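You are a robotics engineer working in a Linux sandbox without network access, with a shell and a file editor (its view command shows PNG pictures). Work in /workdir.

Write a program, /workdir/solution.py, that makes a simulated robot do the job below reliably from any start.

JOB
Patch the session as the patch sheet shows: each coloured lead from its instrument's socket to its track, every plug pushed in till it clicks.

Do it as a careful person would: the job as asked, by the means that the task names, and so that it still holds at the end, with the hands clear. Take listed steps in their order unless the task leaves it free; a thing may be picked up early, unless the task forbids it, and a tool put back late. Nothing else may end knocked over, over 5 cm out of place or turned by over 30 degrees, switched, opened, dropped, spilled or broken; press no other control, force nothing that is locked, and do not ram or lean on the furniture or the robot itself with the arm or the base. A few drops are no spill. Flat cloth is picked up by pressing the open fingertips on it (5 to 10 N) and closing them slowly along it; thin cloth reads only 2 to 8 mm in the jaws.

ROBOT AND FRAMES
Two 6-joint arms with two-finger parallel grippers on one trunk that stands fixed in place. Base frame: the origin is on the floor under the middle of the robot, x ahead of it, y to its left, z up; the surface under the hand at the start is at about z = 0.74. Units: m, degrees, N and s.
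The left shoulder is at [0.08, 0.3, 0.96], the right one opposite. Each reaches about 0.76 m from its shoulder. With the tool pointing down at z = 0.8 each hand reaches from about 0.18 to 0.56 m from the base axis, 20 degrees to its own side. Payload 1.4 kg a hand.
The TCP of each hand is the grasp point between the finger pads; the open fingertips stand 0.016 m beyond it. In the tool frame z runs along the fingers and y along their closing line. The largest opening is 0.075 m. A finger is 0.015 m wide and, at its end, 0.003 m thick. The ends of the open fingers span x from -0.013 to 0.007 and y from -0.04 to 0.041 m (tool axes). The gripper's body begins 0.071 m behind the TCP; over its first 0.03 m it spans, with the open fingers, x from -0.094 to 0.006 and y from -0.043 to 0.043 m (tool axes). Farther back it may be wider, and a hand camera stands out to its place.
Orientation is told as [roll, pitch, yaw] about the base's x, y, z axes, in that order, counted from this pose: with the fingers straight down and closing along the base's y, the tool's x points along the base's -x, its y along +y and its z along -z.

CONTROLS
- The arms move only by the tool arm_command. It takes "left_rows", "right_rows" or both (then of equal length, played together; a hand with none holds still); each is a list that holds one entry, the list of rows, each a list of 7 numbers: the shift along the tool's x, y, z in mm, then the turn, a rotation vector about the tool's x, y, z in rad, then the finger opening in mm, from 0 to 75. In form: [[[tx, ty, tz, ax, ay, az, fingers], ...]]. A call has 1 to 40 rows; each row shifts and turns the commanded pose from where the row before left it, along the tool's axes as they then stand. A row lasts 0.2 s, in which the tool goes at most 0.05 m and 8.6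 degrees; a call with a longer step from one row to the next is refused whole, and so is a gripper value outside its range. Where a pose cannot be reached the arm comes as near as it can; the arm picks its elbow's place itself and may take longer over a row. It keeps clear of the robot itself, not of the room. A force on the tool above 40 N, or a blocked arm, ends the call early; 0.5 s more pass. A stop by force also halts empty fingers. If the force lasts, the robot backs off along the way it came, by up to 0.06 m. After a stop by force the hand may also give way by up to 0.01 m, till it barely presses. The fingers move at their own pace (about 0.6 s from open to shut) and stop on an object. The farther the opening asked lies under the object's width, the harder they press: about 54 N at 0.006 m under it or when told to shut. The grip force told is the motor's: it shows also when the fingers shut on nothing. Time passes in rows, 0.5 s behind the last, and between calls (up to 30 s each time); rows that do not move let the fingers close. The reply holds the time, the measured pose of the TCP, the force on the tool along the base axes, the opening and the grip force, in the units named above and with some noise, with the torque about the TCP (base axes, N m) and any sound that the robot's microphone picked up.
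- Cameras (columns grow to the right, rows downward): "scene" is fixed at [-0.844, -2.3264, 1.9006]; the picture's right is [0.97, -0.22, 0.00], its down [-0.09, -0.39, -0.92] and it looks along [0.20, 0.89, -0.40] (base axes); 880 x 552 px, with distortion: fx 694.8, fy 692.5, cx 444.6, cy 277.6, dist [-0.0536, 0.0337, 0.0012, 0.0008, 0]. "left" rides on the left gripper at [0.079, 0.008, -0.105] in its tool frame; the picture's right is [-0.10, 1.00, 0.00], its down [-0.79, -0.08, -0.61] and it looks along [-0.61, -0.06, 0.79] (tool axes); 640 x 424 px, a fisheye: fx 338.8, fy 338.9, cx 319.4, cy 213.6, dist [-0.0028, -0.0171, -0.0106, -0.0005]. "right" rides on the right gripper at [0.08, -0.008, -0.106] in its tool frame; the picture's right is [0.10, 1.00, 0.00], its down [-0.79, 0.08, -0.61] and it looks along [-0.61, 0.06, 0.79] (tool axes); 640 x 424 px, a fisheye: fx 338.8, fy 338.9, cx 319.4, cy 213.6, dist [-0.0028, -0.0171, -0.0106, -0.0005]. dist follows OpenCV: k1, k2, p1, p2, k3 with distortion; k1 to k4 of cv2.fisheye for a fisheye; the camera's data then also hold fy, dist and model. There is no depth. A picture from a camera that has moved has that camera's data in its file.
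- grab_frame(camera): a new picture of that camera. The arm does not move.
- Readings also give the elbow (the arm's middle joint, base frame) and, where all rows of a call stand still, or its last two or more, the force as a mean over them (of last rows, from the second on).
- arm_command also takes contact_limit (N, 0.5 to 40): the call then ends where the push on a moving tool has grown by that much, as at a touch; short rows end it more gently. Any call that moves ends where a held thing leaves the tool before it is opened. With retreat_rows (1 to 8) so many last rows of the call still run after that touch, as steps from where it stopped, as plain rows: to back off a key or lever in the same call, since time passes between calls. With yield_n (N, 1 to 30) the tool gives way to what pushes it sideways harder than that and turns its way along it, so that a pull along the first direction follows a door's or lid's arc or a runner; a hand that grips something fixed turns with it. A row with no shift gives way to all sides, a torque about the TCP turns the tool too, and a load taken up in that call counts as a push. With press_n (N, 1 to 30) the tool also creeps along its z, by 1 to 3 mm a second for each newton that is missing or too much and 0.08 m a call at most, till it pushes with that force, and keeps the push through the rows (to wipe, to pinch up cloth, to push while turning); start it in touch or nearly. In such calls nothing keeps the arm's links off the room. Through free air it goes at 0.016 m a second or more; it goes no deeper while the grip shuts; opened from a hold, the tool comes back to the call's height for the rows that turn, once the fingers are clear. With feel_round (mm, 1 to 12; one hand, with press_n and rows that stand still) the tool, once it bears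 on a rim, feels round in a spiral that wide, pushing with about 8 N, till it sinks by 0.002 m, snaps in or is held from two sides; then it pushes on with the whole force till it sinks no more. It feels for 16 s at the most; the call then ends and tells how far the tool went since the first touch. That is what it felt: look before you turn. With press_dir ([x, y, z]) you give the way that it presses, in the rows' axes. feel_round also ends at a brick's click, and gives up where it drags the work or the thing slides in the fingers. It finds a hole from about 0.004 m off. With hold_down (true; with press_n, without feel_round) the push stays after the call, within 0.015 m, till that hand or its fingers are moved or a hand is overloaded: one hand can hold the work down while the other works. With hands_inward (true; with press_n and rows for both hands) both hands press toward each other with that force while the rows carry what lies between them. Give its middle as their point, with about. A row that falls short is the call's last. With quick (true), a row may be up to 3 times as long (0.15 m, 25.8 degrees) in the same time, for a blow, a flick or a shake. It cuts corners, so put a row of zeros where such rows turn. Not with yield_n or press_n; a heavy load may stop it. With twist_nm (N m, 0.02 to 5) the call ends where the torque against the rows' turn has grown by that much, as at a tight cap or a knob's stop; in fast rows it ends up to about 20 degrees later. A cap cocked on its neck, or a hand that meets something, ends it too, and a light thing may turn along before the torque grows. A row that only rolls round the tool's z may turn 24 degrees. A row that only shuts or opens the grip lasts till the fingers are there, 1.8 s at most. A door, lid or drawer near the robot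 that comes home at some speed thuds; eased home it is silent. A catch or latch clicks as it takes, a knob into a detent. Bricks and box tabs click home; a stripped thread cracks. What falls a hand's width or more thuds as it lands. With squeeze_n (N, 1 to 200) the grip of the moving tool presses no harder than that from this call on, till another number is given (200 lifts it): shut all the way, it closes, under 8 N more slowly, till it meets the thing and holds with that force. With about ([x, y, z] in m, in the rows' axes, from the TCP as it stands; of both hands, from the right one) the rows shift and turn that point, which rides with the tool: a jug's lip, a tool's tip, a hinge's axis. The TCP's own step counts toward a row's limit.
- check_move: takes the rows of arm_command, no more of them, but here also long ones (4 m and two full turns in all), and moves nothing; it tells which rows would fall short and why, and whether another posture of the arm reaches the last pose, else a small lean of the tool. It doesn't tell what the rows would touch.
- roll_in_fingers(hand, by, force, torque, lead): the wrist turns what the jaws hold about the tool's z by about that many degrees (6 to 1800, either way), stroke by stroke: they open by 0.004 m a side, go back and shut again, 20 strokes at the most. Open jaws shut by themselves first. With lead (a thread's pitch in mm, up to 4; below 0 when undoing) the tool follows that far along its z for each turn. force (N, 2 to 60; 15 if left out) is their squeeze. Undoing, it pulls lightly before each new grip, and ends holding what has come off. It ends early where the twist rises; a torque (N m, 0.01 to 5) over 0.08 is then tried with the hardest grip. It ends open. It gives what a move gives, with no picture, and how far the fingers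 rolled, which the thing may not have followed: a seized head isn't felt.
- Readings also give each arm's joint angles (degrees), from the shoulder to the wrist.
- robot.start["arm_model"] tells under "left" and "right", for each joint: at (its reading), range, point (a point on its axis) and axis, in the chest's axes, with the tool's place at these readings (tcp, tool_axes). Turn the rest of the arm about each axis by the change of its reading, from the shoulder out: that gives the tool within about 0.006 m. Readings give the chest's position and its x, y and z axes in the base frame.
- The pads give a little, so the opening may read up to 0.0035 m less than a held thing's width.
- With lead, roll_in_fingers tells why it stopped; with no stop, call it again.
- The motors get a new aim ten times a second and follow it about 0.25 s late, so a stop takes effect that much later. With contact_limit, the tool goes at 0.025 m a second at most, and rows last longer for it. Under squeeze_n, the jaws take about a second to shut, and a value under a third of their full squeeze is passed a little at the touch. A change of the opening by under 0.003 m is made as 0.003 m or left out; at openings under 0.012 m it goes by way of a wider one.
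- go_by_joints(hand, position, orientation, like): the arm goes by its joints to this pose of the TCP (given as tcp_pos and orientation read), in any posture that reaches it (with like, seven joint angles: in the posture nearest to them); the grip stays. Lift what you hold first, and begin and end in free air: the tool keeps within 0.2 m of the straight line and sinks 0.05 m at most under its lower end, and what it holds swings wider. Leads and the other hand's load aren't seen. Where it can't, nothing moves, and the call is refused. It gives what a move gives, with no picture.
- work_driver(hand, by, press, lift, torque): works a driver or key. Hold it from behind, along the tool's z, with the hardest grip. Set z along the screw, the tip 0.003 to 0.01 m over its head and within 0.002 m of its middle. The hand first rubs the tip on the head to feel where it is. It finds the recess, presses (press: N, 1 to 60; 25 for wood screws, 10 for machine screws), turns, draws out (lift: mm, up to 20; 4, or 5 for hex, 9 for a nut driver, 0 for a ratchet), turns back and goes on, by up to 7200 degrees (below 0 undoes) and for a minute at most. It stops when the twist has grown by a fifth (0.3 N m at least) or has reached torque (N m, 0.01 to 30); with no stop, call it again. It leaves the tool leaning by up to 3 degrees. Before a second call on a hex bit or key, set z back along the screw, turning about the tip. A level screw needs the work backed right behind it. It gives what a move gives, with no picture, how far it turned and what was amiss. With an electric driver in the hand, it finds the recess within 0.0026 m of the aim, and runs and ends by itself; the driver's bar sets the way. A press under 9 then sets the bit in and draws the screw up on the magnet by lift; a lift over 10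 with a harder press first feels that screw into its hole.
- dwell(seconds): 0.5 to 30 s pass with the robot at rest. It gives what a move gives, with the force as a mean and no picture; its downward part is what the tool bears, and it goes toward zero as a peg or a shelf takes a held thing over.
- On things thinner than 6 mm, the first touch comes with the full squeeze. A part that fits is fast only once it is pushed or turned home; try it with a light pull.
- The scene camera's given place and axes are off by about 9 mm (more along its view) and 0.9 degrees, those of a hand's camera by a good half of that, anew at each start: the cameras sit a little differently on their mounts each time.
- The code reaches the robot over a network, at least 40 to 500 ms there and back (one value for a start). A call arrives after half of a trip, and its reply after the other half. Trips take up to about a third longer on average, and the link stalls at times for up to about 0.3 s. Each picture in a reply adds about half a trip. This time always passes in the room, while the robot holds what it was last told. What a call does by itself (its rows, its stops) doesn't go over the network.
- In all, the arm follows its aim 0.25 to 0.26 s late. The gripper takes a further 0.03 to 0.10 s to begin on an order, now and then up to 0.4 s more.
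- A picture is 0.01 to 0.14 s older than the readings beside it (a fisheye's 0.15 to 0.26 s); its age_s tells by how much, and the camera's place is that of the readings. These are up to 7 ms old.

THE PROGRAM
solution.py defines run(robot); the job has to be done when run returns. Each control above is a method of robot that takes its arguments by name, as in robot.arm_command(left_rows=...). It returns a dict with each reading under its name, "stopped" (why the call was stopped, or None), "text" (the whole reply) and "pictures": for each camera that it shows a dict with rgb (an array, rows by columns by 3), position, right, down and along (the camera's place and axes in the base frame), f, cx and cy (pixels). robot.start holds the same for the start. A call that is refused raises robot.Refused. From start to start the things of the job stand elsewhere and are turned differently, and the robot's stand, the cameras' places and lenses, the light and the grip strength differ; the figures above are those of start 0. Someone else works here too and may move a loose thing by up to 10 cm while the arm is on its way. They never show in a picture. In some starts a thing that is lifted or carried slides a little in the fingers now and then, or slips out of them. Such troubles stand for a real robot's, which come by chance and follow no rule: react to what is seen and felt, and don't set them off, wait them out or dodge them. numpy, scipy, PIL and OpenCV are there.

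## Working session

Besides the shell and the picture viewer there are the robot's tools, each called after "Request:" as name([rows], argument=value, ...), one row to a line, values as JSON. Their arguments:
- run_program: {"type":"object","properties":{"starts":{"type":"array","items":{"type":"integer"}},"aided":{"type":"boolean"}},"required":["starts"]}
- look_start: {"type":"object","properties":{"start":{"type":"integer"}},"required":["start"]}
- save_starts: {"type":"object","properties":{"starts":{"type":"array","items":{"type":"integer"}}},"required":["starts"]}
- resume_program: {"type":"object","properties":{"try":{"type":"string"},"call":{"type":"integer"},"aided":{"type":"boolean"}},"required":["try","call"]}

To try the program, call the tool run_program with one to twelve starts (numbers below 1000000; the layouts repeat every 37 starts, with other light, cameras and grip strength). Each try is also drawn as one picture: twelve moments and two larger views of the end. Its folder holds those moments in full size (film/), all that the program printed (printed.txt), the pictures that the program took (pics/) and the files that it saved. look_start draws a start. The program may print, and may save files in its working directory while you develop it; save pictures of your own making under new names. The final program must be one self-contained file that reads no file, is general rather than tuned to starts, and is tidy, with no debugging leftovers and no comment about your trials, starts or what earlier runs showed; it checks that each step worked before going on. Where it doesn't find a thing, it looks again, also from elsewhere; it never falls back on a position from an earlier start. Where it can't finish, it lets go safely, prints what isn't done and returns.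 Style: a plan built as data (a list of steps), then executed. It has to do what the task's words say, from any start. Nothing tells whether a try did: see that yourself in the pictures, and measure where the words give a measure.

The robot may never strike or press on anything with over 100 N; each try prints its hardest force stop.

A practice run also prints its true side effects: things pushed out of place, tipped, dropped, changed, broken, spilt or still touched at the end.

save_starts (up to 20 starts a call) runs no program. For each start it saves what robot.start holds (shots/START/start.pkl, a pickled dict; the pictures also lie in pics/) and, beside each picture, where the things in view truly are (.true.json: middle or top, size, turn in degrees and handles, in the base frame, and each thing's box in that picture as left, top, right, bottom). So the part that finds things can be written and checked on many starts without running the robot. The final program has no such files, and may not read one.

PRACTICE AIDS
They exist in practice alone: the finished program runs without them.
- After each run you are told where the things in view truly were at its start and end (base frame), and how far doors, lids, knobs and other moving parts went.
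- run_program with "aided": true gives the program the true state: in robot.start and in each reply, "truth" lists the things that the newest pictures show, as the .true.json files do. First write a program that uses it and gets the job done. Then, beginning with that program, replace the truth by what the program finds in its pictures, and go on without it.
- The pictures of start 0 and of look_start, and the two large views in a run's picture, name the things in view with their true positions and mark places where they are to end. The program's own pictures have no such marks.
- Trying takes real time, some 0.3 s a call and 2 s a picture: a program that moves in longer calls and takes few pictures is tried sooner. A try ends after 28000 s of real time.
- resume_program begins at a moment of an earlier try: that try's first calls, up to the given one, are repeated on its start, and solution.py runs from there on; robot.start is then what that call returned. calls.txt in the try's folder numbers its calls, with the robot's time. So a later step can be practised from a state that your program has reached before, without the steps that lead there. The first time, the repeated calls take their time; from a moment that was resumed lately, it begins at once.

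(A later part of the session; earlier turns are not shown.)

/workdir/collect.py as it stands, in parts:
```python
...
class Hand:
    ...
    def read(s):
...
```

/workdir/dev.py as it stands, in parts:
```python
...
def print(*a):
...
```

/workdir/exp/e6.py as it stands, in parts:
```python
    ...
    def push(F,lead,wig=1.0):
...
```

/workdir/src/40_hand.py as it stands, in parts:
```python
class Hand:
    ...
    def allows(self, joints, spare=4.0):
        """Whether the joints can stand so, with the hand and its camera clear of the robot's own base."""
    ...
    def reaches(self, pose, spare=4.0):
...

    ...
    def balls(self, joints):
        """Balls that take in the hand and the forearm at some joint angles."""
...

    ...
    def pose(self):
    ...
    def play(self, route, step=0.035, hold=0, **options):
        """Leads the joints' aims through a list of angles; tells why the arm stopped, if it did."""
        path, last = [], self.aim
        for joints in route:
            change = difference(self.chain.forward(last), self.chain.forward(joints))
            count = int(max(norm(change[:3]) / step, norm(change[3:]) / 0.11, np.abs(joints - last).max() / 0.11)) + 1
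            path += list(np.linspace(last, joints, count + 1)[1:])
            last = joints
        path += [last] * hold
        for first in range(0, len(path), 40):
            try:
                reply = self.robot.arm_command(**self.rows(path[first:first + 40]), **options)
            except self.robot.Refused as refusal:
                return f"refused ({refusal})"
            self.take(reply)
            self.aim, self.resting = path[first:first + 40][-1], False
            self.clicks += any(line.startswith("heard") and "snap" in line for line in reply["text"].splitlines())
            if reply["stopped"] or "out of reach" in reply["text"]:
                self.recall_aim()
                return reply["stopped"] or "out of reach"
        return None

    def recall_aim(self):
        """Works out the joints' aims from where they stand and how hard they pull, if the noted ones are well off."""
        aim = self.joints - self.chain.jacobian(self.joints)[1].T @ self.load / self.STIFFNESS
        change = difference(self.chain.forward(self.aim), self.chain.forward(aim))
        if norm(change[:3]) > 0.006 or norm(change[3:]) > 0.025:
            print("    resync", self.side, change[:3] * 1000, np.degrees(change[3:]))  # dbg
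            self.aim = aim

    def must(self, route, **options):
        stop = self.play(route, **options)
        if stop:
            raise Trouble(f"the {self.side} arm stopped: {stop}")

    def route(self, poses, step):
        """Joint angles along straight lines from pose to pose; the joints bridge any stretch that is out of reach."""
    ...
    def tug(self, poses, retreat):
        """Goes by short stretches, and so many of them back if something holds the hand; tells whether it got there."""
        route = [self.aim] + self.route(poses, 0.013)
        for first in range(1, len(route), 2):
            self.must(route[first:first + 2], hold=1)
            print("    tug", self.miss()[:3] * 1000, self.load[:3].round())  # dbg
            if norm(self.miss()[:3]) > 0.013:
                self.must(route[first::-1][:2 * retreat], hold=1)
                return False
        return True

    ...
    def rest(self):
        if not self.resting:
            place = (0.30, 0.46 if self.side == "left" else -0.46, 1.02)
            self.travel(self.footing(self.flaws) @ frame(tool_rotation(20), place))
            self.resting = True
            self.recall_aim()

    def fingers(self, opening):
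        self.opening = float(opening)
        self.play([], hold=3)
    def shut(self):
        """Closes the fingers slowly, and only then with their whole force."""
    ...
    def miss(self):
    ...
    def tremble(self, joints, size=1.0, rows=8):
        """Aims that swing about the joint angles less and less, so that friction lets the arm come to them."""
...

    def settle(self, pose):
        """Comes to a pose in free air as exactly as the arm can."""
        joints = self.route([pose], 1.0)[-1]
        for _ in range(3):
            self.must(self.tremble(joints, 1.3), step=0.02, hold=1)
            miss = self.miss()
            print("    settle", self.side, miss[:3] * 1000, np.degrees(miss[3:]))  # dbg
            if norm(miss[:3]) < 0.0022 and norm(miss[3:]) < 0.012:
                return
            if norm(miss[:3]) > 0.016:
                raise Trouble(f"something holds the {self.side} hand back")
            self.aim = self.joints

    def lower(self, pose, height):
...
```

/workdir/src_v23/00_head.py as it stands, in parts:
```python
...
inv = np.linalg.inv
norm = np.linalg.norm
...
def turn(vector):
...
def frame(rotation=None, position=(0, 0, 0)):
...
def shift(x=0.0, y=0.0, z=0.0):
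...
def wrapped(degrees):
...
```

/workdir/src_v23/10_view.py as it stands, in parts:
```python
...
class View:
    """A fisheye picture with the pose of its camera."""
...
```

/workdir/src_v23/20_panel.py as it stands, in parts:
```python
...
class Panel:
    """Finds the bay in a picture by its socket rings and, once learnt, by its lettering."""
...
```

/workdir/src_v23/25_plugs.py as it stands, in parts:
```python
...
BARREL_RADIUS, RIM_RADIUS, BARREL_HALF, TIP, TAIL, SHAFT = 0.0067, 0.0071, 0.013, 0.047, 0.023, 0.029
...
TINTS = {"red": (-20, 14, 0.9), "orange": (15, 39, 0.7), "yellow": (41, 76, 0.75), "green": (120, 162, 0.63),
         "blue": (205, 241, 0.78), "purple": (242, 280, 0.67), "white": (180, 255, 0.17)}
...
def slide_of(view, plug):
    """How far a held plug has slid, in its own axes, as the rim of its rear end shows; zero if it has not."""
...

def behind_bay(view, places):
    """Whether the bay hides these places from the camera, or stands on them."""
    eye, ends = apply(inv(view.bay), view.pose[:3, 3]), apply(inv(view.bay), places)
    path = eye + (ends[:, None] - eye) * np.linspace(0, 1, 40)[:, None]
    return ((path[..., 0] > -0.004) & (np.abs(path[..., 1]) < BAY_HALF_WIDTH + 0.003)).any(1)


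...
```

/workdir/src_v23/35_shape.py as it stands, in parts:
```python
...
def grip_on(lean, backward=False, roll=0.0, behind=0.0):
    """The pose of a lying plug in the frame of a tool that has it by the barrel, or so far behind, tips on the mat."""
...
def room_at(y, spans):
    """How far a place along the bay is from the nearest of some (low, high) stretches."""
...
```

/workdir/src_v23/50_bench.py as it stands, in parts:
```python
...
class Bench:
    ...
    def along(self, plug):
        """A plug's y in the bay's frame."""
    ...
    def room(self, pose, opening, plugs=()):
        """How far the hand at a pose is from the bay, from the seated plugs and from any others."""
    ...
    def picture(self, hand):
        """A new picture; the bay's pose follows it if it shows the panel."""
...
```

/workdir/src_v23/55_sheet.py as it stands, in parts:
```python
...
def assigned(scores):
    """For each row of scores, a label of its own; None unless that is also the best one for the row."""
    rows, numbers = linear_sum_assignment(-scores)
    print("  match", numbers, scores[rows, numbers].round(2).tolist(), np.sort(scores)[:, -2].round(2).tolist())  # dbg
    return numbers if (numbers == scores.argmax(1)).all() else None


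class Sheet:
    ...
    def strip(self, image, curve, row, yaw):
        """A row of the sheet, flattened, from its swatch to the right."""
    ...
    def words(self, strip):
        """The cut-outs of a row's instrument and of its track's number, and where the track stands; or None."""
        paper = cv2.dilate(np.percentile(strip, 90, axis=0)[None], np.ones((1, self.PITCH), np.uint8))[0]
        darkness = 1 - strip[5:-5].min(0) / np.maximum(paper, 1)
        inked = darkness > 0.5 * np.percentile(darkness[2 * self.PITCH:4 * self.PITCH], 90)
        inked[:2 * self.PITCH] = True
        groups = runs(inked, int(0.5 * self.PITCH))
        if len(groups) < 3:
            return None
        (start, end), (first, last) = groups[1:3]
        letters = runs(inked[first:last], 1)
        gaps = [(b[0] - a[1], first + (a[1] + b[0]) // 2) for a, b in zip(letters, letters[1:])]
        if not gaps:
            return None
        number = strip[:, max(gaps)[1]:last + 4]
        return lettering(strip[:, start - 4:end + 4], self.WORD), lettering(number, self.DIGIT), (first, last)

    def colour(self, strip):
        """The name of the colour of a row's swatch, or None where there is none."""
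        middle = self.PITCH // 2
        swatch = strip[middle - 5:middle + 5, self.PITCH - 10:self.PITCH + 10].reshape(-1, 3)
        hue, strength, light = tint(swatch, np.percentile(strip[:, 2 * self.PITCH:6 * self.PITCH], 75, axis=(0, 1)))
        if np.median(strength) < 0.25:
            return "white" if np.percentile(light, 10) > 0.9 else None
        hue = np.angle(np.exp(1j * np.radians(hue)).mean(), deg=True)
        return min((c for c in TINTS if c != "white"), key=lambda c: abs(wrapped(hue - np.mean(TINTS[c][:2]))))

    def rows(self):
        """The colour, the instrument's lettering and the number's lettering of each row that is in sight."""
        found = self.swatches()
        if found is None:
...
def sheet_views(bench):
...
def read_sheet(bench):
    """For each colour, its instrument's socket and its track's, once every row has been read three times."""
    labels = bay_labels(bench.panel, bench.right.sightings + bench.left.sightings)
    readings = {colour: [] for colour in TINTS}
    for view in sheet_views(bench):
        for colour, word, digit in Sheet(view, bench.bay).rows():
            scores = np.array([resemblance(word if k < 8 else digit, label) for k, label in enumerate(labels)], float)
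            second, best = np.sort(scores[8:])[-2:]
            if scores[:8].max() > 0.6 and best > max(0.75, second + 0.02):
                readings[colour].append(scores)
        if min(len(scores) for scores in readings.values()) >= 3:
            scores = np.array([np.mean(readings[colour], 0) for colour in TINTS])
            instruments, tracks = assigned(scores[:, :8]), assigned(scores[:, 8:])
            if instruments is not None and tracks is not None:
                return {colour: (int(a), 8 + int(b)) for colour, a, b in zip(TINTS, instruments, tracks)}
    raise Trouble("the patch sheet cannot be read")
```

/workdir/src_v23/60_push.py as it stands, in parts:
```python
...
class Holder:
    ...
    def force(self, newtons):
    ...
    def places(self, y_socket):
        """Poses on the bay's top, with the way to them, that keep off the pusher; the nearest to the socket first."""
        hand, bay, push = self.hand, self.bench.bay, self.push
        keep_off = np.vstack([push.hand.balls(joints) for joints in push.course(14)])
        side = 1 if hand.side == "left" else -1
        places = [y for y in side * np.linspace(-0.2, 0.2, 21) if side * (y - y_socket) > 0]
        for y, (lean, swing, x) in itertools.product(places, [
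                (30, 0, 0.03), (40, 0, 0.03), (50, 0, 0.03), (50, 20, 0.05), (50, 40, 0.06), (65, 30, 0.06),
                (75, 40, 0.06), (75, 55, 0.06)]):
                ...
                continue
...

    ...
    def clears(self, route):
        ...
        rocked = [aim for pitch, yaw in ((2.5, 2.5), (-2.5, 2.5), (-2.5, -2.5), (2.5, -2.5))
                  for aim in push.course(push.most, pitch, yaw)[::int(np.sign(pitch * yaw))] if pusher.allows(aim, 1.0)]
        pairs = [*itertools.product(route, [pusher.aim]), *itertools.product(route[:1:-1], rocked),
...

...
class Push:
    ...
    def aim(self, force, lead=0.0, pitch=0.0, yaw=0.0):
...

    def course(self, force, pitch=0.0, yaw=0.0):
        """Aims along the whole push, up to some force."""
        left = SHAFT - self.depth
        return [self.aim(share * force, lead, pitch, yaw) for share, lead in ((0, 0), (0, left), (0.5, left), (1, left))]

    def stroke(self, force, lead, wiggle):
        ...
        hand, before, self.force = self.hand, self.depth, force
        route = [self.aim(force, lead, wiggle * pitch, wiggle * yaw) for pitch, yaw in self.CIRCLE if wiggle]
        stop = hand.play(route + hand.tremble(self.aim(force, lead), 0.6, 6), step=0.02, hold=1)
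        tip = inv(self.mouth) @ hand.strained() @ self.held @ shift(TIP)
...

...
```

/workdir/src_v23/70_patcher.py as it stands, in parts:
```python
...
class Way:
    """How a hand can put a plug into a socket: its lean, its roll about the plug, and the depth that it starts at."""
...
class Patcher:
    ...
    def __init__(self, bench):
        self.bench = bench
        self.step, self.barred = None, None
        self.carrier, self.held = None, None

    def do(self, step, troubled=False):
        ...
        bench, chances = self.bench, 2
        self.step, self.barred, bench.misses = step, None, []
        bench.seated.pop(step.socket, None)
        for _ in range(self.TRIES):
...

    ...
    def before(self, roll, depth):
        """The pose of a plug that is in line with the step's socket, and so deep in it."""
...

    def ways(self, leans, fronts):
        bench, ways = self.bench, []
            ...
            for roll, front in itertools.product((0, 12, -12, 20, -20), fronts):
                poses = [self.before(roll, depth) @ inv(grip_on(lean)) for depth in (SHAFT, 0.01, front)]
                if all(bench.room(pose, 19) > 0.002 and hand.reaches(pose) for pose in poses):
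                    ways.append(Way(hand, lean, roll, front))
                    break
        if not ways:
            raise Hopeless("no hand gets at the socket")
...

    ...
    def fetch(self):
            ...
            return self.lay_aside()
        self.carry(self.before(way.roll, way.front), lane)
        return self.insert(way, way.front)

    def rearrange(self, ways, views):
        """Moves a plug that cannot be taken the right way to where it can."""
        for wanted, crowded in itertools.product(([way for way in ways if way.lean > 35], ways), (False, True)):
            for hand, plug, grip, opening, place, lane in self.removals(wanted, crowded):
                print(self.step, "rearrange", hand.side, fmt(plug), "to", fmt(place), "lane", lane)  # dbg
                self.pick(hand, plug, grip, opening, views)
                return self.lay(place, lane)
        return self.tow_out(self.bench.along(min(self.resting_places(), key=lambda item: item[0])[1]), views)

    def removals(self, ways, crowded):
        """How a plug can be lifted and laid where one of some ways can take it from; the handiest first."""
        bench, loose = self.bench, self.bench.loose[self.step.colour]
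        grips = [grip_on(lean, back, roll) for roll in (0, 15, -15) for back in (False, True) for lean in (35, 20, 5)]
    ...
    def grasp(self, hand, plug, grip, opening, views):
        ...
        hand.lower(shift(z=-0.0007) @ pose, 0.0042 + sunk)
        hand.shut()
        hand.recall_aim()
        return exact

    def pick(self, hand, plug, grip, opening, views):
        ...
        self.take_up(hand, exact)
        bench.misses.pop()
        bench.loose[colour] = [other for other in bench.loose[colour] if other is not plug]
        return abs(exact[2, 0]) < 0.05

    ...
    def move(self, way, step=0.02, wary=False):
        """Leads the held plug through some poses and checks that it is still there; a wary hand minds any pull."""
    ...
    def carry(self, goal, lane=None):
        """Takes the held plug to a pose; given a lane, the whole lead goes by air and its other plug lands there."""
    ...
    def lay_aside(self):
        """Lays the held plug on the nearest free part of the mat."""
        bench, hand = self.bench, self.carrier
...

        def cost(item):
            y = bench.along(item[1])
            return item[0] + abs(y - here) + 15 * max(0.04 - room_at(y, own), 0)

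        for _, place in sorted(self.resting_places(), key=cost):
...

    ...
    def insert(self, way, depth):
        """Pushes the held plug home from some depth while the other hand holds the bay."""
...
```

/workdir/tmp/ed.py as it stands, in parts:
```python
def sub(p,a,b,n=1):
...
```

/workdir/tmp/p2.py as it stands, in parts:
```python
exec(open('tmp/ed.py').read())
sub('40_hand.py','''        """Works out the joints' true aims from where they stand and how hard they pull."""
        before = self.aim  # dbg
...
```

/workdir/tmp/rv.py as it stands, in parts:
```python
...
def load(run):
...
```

View /workdir/tmp/o.png

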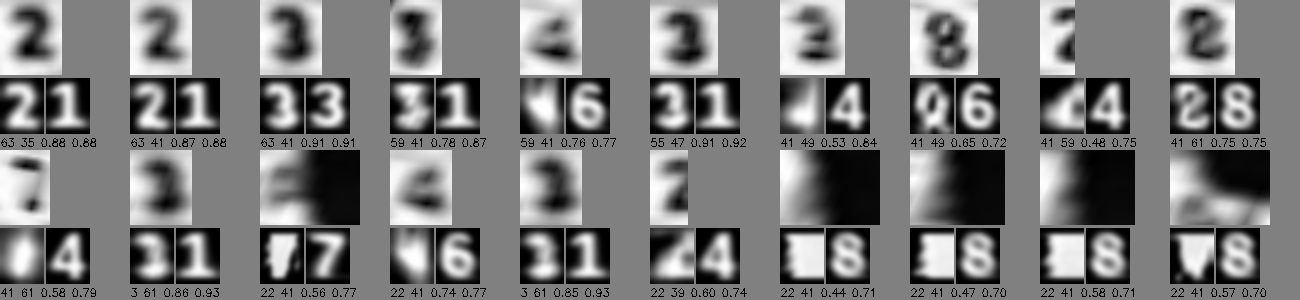

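```bash
cd /workdir && cat > tmp/p1.py <<'EOF'
exec(open('tmp/ed.py').read())
# sheet
sub('55_sheet.py','''    """For each row of scores, a label of its own; None unless that is also the best one for the row."""
    rows, numbers = linear_sum_assignment(-scores)
    print("  match", numbers, scores[rows, numbers].round(2).tolist(), np.sort(scores)[:, -2].round(2).tolist())  # dbg
    return numbers if (numbers == scores.argmax(1)).all() else None
''','''    """For each row of scores, a label of its own; None unless any other choice is clearly worse."""
    rows, numbers = linear_sum_assignment(-scores)
    rivals = []
    for row in rows:
        barred = scores.copy()
        barred[row, numbers[row]] = -1
        rivals.append(barred[linear_sum_assignment(-barred)].sum())
    print("  match", numbers, scores[rows, numbers].round(2).tolist(), round(scores[rows, numbers].sum() - max(rivals), 3))  # dbg
    return numbers if scores[rows, numbers].sum() > max(rivals) + 0.035 else None
''')
sub('55_sheet.py','''        number = strip[:, max(gaps)[1]:last + 4]
''','''        number = strip[:, max(gaps)[1]:last + 4]
        number = 3 * number - 2 * cv2.GaussianBlur(number, (0, 0), 1.8)
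''')
sub('55_sheet.py','''        if np.median(strength) < 0.25:
            return "white" if np.percentile(light, 10) > 0.9 else None
        hue = np.angle(np.exp(1j * np.radians(hue)).mean(), deg=True)
        return min((c for c in TINTS if c != "white"), key=lambda c: abs(wrapped(hue - np.mean(TINTS[c][:2]))))
''','''        hue = np.angle(np.exp(1j * np.radians(hue)).mean(), deg=True)
        name = min((c for c in TINTS if c != "white"), key=lambda c: abs(wrapped(hue - np.mean(TINTS[c][:2]))))
        if np.median(strength) > (0.1 if name == "yellow" else 0.25):
            return name
        return "white" if np.percentile(light, 10) > 0.9 else None
''')
sub('55_sheet.py','''            second, best = np.sort(scores[8:])[-2:]
            if scores[:8].max() > 0.6 and best > max(0.75, second + 0.02):
''','''            if scores[:8].max() > 0.6 and scores[8:].max() > 0.78:
''')
sub('55_sheet.py',"scores = np.array([np.mean(readings[colour], 0) for colour in TINTS])","scores = np.array([np.median(readings[colour], 0) for colour in TINTS])")
# hand
sub('40_hand.py','''                self.recall_aim()
                return reply''','''                self.aim = self.joints
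                return reply''')
s=open('src/40_hand.py').read()
a=s.index('    def recall_aim'); b=s.index('    def must(')
open('src/40_hand.py','w').write(s[:a]+s[b:])
sub('40_hand.py','''            self.resting = True
            self.recall_aim()
''','''            self.resting = True
            if norm(self.miss()[:3]) > 0.012:
                print("    resync", self.side, self.miss() * 1000)  # dbg
                self.aim = self.joints
''')
sub('40_hand.py','''            if norm(self.miss()[:3]) > 0.013:
                self.must(route[first::-1]''','''            if self.held_back(0.013):
                self.must(route[first::-1]''')
sub('40_hand.py','''            if norm(miss[:3]) > 0.016:
                raise Trouble''','''            if self.held_back(0.016):
                raise Trouble''')
sub('40_hand.py','''    def settle(self, pose):''','''    def held_back(self, limit):
        """Whether a pull keeps the hand so far from its aim; with no pull, the aim is noted anew."""
        if norm(self.miss()[:3]) > limit:
            self.must(self.tremble(self.aim), step=0.02, hold=2)
            print("    held_back", self.miss()[:3] * 1000, self.load[:3].round())  # dbg
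            if norm(self.load[:3]) < 3.2:
                self.aim = self.joints
        return norm(self.miss()[:3]) > limit

    def settle(self, pose):''')
sub('70_patcher.py','''        hand.shut()
        hand.recall_aim()
''','''        hand.shut()
''')
# push
sub('60_push.py','''    def course(self, force, pitch=0.0, yaw=0.0):
        """Aims along the whole push, up to some force."""
        left = SHAFT - self.depth
        return [self.aim(share * force, lead, pitch, yaw) for share, lead in ((0, 0), (0, left), (0.5, left), (1, left))]
''','''    def aims(self, wishes):
        """The aims for some (force, lead, pitch, yaw), as far as the arm can take them."""
        hand = self.hand
        aims = [self.aim(*wish) for wish in wishes if hand.reaches(self.pose(self.depth + wish[1], *wish[2:]), 0.5)]
        return [aim for aim in aims if hand.allows(aim, 0.5)]

    def course(self, force, pitch=0.0, yaw=0.0):
        """Aims along the whole push, up to some force."""
        left = SHAFT - self.depth
        return self.aims([(0, 0, pitch, yaw)] + [(share * force, left, pitch, yaw) for share in (0, 0.5, 1)])
''')
sub('60_push.py','''        route = [self.aim(force, lead, wiggle * pitch, wiggle * yaw) for pitch, yaw in self.CIRCLE if wiggle]
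''','''        route = self.aims([(force, lead, wiggle * pitch, wiggle * yaw) for pitch, yaw in self.CIRCLE if wiggle])
''')
sub('60_push.py','''                  for aim in push.course(push.most, pitch, yaw)[::int(np.sign(pitch * yaw))] if pusher.allows(aim, 1.0)]''','''                  for aim in push.course(push.most, pitch, yaw)[::int(np.sign(pitch * yaw))]]''')
sub('60_push.py','''        keep_off = np.vstack([push.hand.balls(joints) for joints in push.course(14)])''','''        keep_off = np.vstack([push.hand.balls(joints) for joints in [push.hand.aim, *push.course(14)]])''')
EOF
python3 tmp/p1.py && cat > tmp/g8.py <<'EOF'
exec(open('tmp/rv.py').read())
import lib, types
TRUE={'red':(0,9),'orange':(1,8),'yellow':(3,10),'green':(4,13),'blue':(5,11),'purple':(6,15),'white':(7,14)}
D=pickle.load(open('tmp/sheets.pkl','rb'))
def V(d):
    v=View.__new__(View); v.__dict__.update(d); return v
for run,(cal,sv) in D.items():
    if not sv: continue
    msgs=[]; lib.print=lambda *a:msgs.append(a)
    used=[0]
    def views(b):
        for d in sv:
            used[0]+=1; yield V(d)
    lib.sheet_views=views
    b=types.SimpleNamespace(panel=Panel(),bay=np.eye(4),right=types.SimpleNamespace(sightings=[V(d) for d in cal]),left=types.SimpleNamespace(sightings=[]))
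    try: ok=lib.read_sheet(b)==TRUE
    except Trouble as t: ok=str(t)
    print(run,ok,used[0],len(sv),[m[-1] for m in msgs if 'match' in m[0]])
EOF
python3 tmp/g8.py
```

```text
025_start63 True 3 8 [np.float64(0.465), np.float64(0.136)]
025_start59 True 3 6 [np.float64(0.462), np.float64(0.11)]
025_start55 True 3 3 [np.float64(0.426), np.float64(0.155)]
025_start49 True 3 3 [np.float64(0.435), np.float64(0.12)]
025_start47 True 3 5 [np.float64(0.474), np.float64(0.143)]
025_start44 True 3 3 [np.float64(0.387), np.float64(0.118)]
025_start38 True 4 18 [np.float64(0.432), np.float64(0.127)]
025_start12 True 3 3 [np.float64(0.472), np.float64(0.126)]
023_start48 True 3 3 [np.float64(0.475), np.float64(0.142)]
023_start41 True 5 14 [np.float64(0.452), np.float64(0.128)]
023_start3 True 5 12 [np.float64(0.435), np.float64(0.109)]
023_start22 True 3 4 [np.float64(0.448), np.float64(0.109)]
023_start16 True 3 3 [np.float64(0.468), np.float64(0.111)]
023_start10 True 3 3 [np.float64(0.478), np.float64(0.105)]
023_start1 the patch sheet cannot be read 3 3 []
022_start3 True 5 15 [np.float64(0.451), np.float64(0.116)]
022_start22 True 5 13 [np.float64(0.433), np.float64(0.11)]
```

```bash
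cd /workdir && cat > tmp/p2.py <<'EOF'
exec(open('tmp/ed.py').read())
sub('55_sheet.py','''    """For each colour, its instrument's socket and its track's, once every row has been read three times."""''','''    """For each colour, its instrument's socket and its track's; every row is read three times if that can be."""''')
sub('55_sheet.py','''    for view in sheet_views(bench):
''','''    for count, view in enumerate(sheet_views(bench)):
''')
sub('55_sheet.py','''readings.values()) >= 3:''','''readings.values()) >= (3 if count < 9 else 1):''')
sub('25_plugs.py','''def behind_bay(view, places):''','''def tail_raised(slide):
    """From a level plug to one whose rear end lies so far off, on a cord, while its front is on the mat."""
    pitch = math.asin(min(slide[2] / (2 * BARREL_HALF), (slide[2] + 0.0036) / (BARREL_HALF + TIP - 0.002)))
    return shift(*slide) @ shift(-BARREL_HALF) @ frame(turn([0, pitch, 0])) @ shift(BARREL_HALF)


def behind_bay(view, places):''')
sub('70_patcher.py','''                poses = [self.before(roll, depth) @ inv(grip_on(lean)) for depth in (SHAFT, 0.01, front)]
                if all(bench.room(pose, 19) > 0.002 and hand.reaches(pose) for pose in poses):
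                    ways.append(Way(hand, lean, roll, front))
                    break
''','''                way = Way(hand, lean, roll, front)
                if self.gets_in(way, grip_on(lean)):
                    ways.append(way)
                    break
''')
sub('70_patcher.py','''    def ways(self, leans, fronts):''','''    def gets_in(self, way, grip):
        poses = [self.before(way.roll, depth) @ inv(grip) for depth in (SHAFT, 0.01, way.front)]
        return all(self.bench.room(pose, 19) > 0.002 and way.hand.reaches(pose) for pose in poses)

    def ways(self, leans, fronts):''')
sub('70_patcher.py','''        self.carry(self.before(way.roll, way.front), lane)
        return self.insert(way, way.front)
''','''        self.carry(self.before(way.roll, way.front), lane)
        return self.insert(way, way.front) if self.line_up(way) else self.lay_aside()

    def line_up(self, way):
        """Levels a plug that sits tilted in the fingers because it lay on a cord; tells whether it can go in so."""
        view = self.bench.picture(way.hand)
        slide = slide_of(view, view.tool @ self.held)
        if slide[2] > 0.0012:
            self.held = self.held @ tail_raised(slide)
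            print("  raised", slide * 1000, self.gets_in(way, self.held))  # dbg
            if not self.gets_in(way, self.held):
                return False
            self.move([self.before(way.roll, way.front)], 0.008)
        return True
''')
sub('70_patcher.py','''        self.step, self.barred = None, None
''','''        self.step, self.barred, self.sources = None, None, []
''')
sub('70_patcher.py','''        self.step, self.barred, bench.misses = step, None, []
''','''        self.step, self.barred, self.sources, bench.misses = step, None, [], []
''')
sub('70_patcher.py','''        bench.misses.pop()
''','''        bench.misses.pop()
        self.sources.append(bench.along(plug))
''')
sub('70_patcher.py','''        """Lays the held plug on the nearest free part of the mat."""''','''        """Lays the held plug on a near, free part of the mat, rather not where it has lain before."""''')
sub('70_patcher.py','''            return item[0] + abs(y - here) + 15 * max(0.04 - room_at(y, own), 0)
''','''            again = sum(abs(y - source) < 0.025 for source in self.sources)
            return item[0] + abs(y - here) + 15 * max(0.04 - room_at(y, own), 0) + 0.06 * again
''')
EOF
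python3 tmp/p2.py; for r in 025_start12 025_start49 025_start47 025_start63 025_start55 025_start59; do echo == $r; tmp/sum.sh runs/$r 110 | grep -v resync; done
```

```text
== 025_start12
[53] green L6 rearrange right (-73, -93, 0) to (-64, -91, 20) lane None
[190] blue U6 rearrange right (-84, 45, 5) to (-62, 61, 60) lane None
[258] yellow L3 rearrange right (-72, 149, 0) to (-62, 71, 20) lane None
[382] red L2: the left arm does not reach that far
[416] red L2: the left arm does not reach that far
[449] red L2: the left arm does not reach that far
[482] red L2: the left arm does not reach that far
[517] red L2: the left arm does not reach that far
[551] red L2: the left arm does not reach that far
[576] red L2: something holds the left hand back
[601] red L2: the left arm does not reach that far
[636] red L2: the left arm does not reach that far
[669] red L2: the left arm does not reach that far
[703] red L2: the left arm does not reach that far
[737] red L2: the left arm does not reach that far
[775] red U1: the free hand did not come to rest on the bay
[799]     !! left hand out of reach, approached as far as the arm can: row 1 (row 1: the arm would meet the ro
[799] red U1: the left arm stopped: out of reach
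[888] orange U2 rearrange right (-73, 222, 7) to (-59, 231, 0) lane None
[1090] purple U7: the free hand did not come to rest on the bay
[1100] END calls 1100 pics 179 bay (7, -1, 0) seated 12
== 025_start49
[51] green L6 rearrange right (-72, -92, 0) to (-64, -90, 20) lane None
[232] yellow L3 rearrange right (-73, 149, 0) to (-63, 70, 20) lane None
[347] red L2: the left arm does not reach that far
[372] red L2: something holds the left hand back
[396] red L2: the left arm does not reach that far
[429] red L2: the left arm does not reach that far
[439]     !! left hand out of reach, approached as far as the arm can: row 6 (row 6: the arm can't take that p
[465] red L2: the left arm does not reach that far
[490]     !! left hand out of reach, approached as far as the arm can: row 2 (row 2: the arm would meet the ro
[490] red L2: the left arm stopped: out of reach
[514] red L2: the left arm does not reach that far
[539]     !! left hand out of reach, approached as far as the arm can: row 2 (row 2: the arm would meet the ro
[539] red L2: the left arm stopped: out of reach
[563] red L2: the left arm does not reach that far
[588] red L2: something holds the left hand back
[604]     !! left hand out of reach, approached as far as the arm can: row 1 (row 1: the arm would meet the ro
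[604] red L2: the left arm stopped: out of reach
[619]     !! left hand out of reach, approached as far as the arm can: row 2 (row 2: the arm would meet the ro
[619] red L2: the left arm stopped: out of reach
[630]     !! left hand out of reach, approached as far as the arm can: row 2 (row 2: the arm would meet the ro
[630] red U1: the left arm stopped: out of reach
[720] orange U2 rearrange right (-91, 131, -5) to (-62, 122, -60) lane None
[754] orange U2: something holds the left hand back
[770] orange U2: something holds the left hand back
[934] purple U7 rearrange right (-55, -358, 132) to (-60, -231, 20) lane None
[1000] inspect ['red L2']
[1047] inspect []
[1047] END calls 1047 pics 195 bay (5, -1, 0) seated 14
== 025_start47
[59] green L6 rearrange right (-73, -92, 1) to (-64, -90, 20) lane None
[238] yellow L3 rearrange right (-74, 150, 0) to (-63, 71, 20) lane None
[453] orange U2 rearrange right (-43, 221, 4) to (-61, 231, 0) lane None
[475] orange U2: the right arm does not reach that far
[519] orange U2: the free hand did not come to rest on the bay
[543]     !! left hand out of reach, approached as far as the arm can: row 2 (row 2: the arm would meet the ro
[543] orange U2: the left arm stopped: out of reach
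[556]     !! left hand out of reach, approached as far as the arm can: row 16 (row 16: the arm would meet the 
[556] orange U2: the left arm stopped: out of reach
[569]     !! left hand out of reach, approached as far as the arm can: row 15 (row 15: the arm would meet the 
[569] orange U2: the left arm stopped: out of reach
[620] white L7 rearrange right (-72, -150, -1) to (-61, -141, 20) lane None
[795] purple U7: the plug has slid in the fingers
[855] inspect []
[855] END calls 855 pics 132 bay (5, 0, 0) seated 14
== 025_start63
[61] green L6 rearrange right (-72, -92, 0) to (-64, -90, 20) lane None
[102] green L6: the free hand did not come to rest on the bay
[123]     !! right hand out of reach, approached as far as the arm can: row 1 (row 1: the arm would meet the r
[123] green L6: the right arm stopped: out of reach
[135]     !! right hand out of reach, approached as far as the arm can: row 5 (row 5: the arm would meet the r
[135] green L6: the right arm stopped: out of reach
[136]     !! right hand out of reach, approached as far as the arm can: row 2 (row 2: the arm would meet the r
[166] green L6: the free hand did not come to rest on the bay
[257] blue L4 rearrange left (-65, 396, -1) to (-65, 31, 20) lane 0.075
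[299] blue L4: the plug has slid in the fingers
[320]     !! right hand out of reach, approached as far as the arm can: row 2 (row 2: the arm would meet the r
[320] blue L4: the right arm stopped: out of reach
[399] yellow L3 rearrange right (-73, 149, 0) to (-63, 71, 20) lane None
[420] yellow L3 rearrange right (-64, 66, -1) to (-64, 61, 20) lane None
[516] red L2 rearrange right (-67, 303, -1) to (-63, 120, 20) lane None
[665]     !! left hand out of reach, approached as far as the arm can: row 1 (row 1: the arm would meet the ro
[665] orange U2: the left arm stopped: out of reach
[731] white L7 rearrange right (-70, -148, 0) to (-60, -141, 20) lane None
[915] inspect []
[915] END calls 915 pics 143 bay (7, -1, 0) seated 14
== 025_start55
[81] green L6: the free hand did not come to rest on the bay
[477] orange U2: the fingers did not close on the plug's barrel
[688] inspect []
[688] END calls 688 pics 100 bay (7, -2, 0) seated 14
== 025_start59
[57] green L6 rearrange right (-73, -92, 0) to (-64, -91, 20) lane None
[238] yellow L3 rearrange right (-71, 150, 0) to (-62, 72, 0) lane None
[285] yellow L3: the free hand did not come to rest on the bay
[308]     !! left hand out of reach, approached as far as the arm can: row 16 (row 16: the arm would meet the 
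[308] yellow L3: the left arm stopped: out of reach
[566] white L7 rearrange right (-70, -149, -1) to (-60, -141, 20) lane None
[742] inspect []
[742] END calls 742 pics 106 bay (7, -1, 0) seated 14
```

```bash
cd /workdir && cat build.sh && ./build.sh dev.py && python3 -c "import solution" && python3 -m pyflakes solution.py 2>/dev/null | head; rm -rf src_v24; cp -r src src_v24
```

```text
#!/bin/bash
cd /workdir; cat src/*.py $@ > solution.py; python3 -m py_compile solution.py
```

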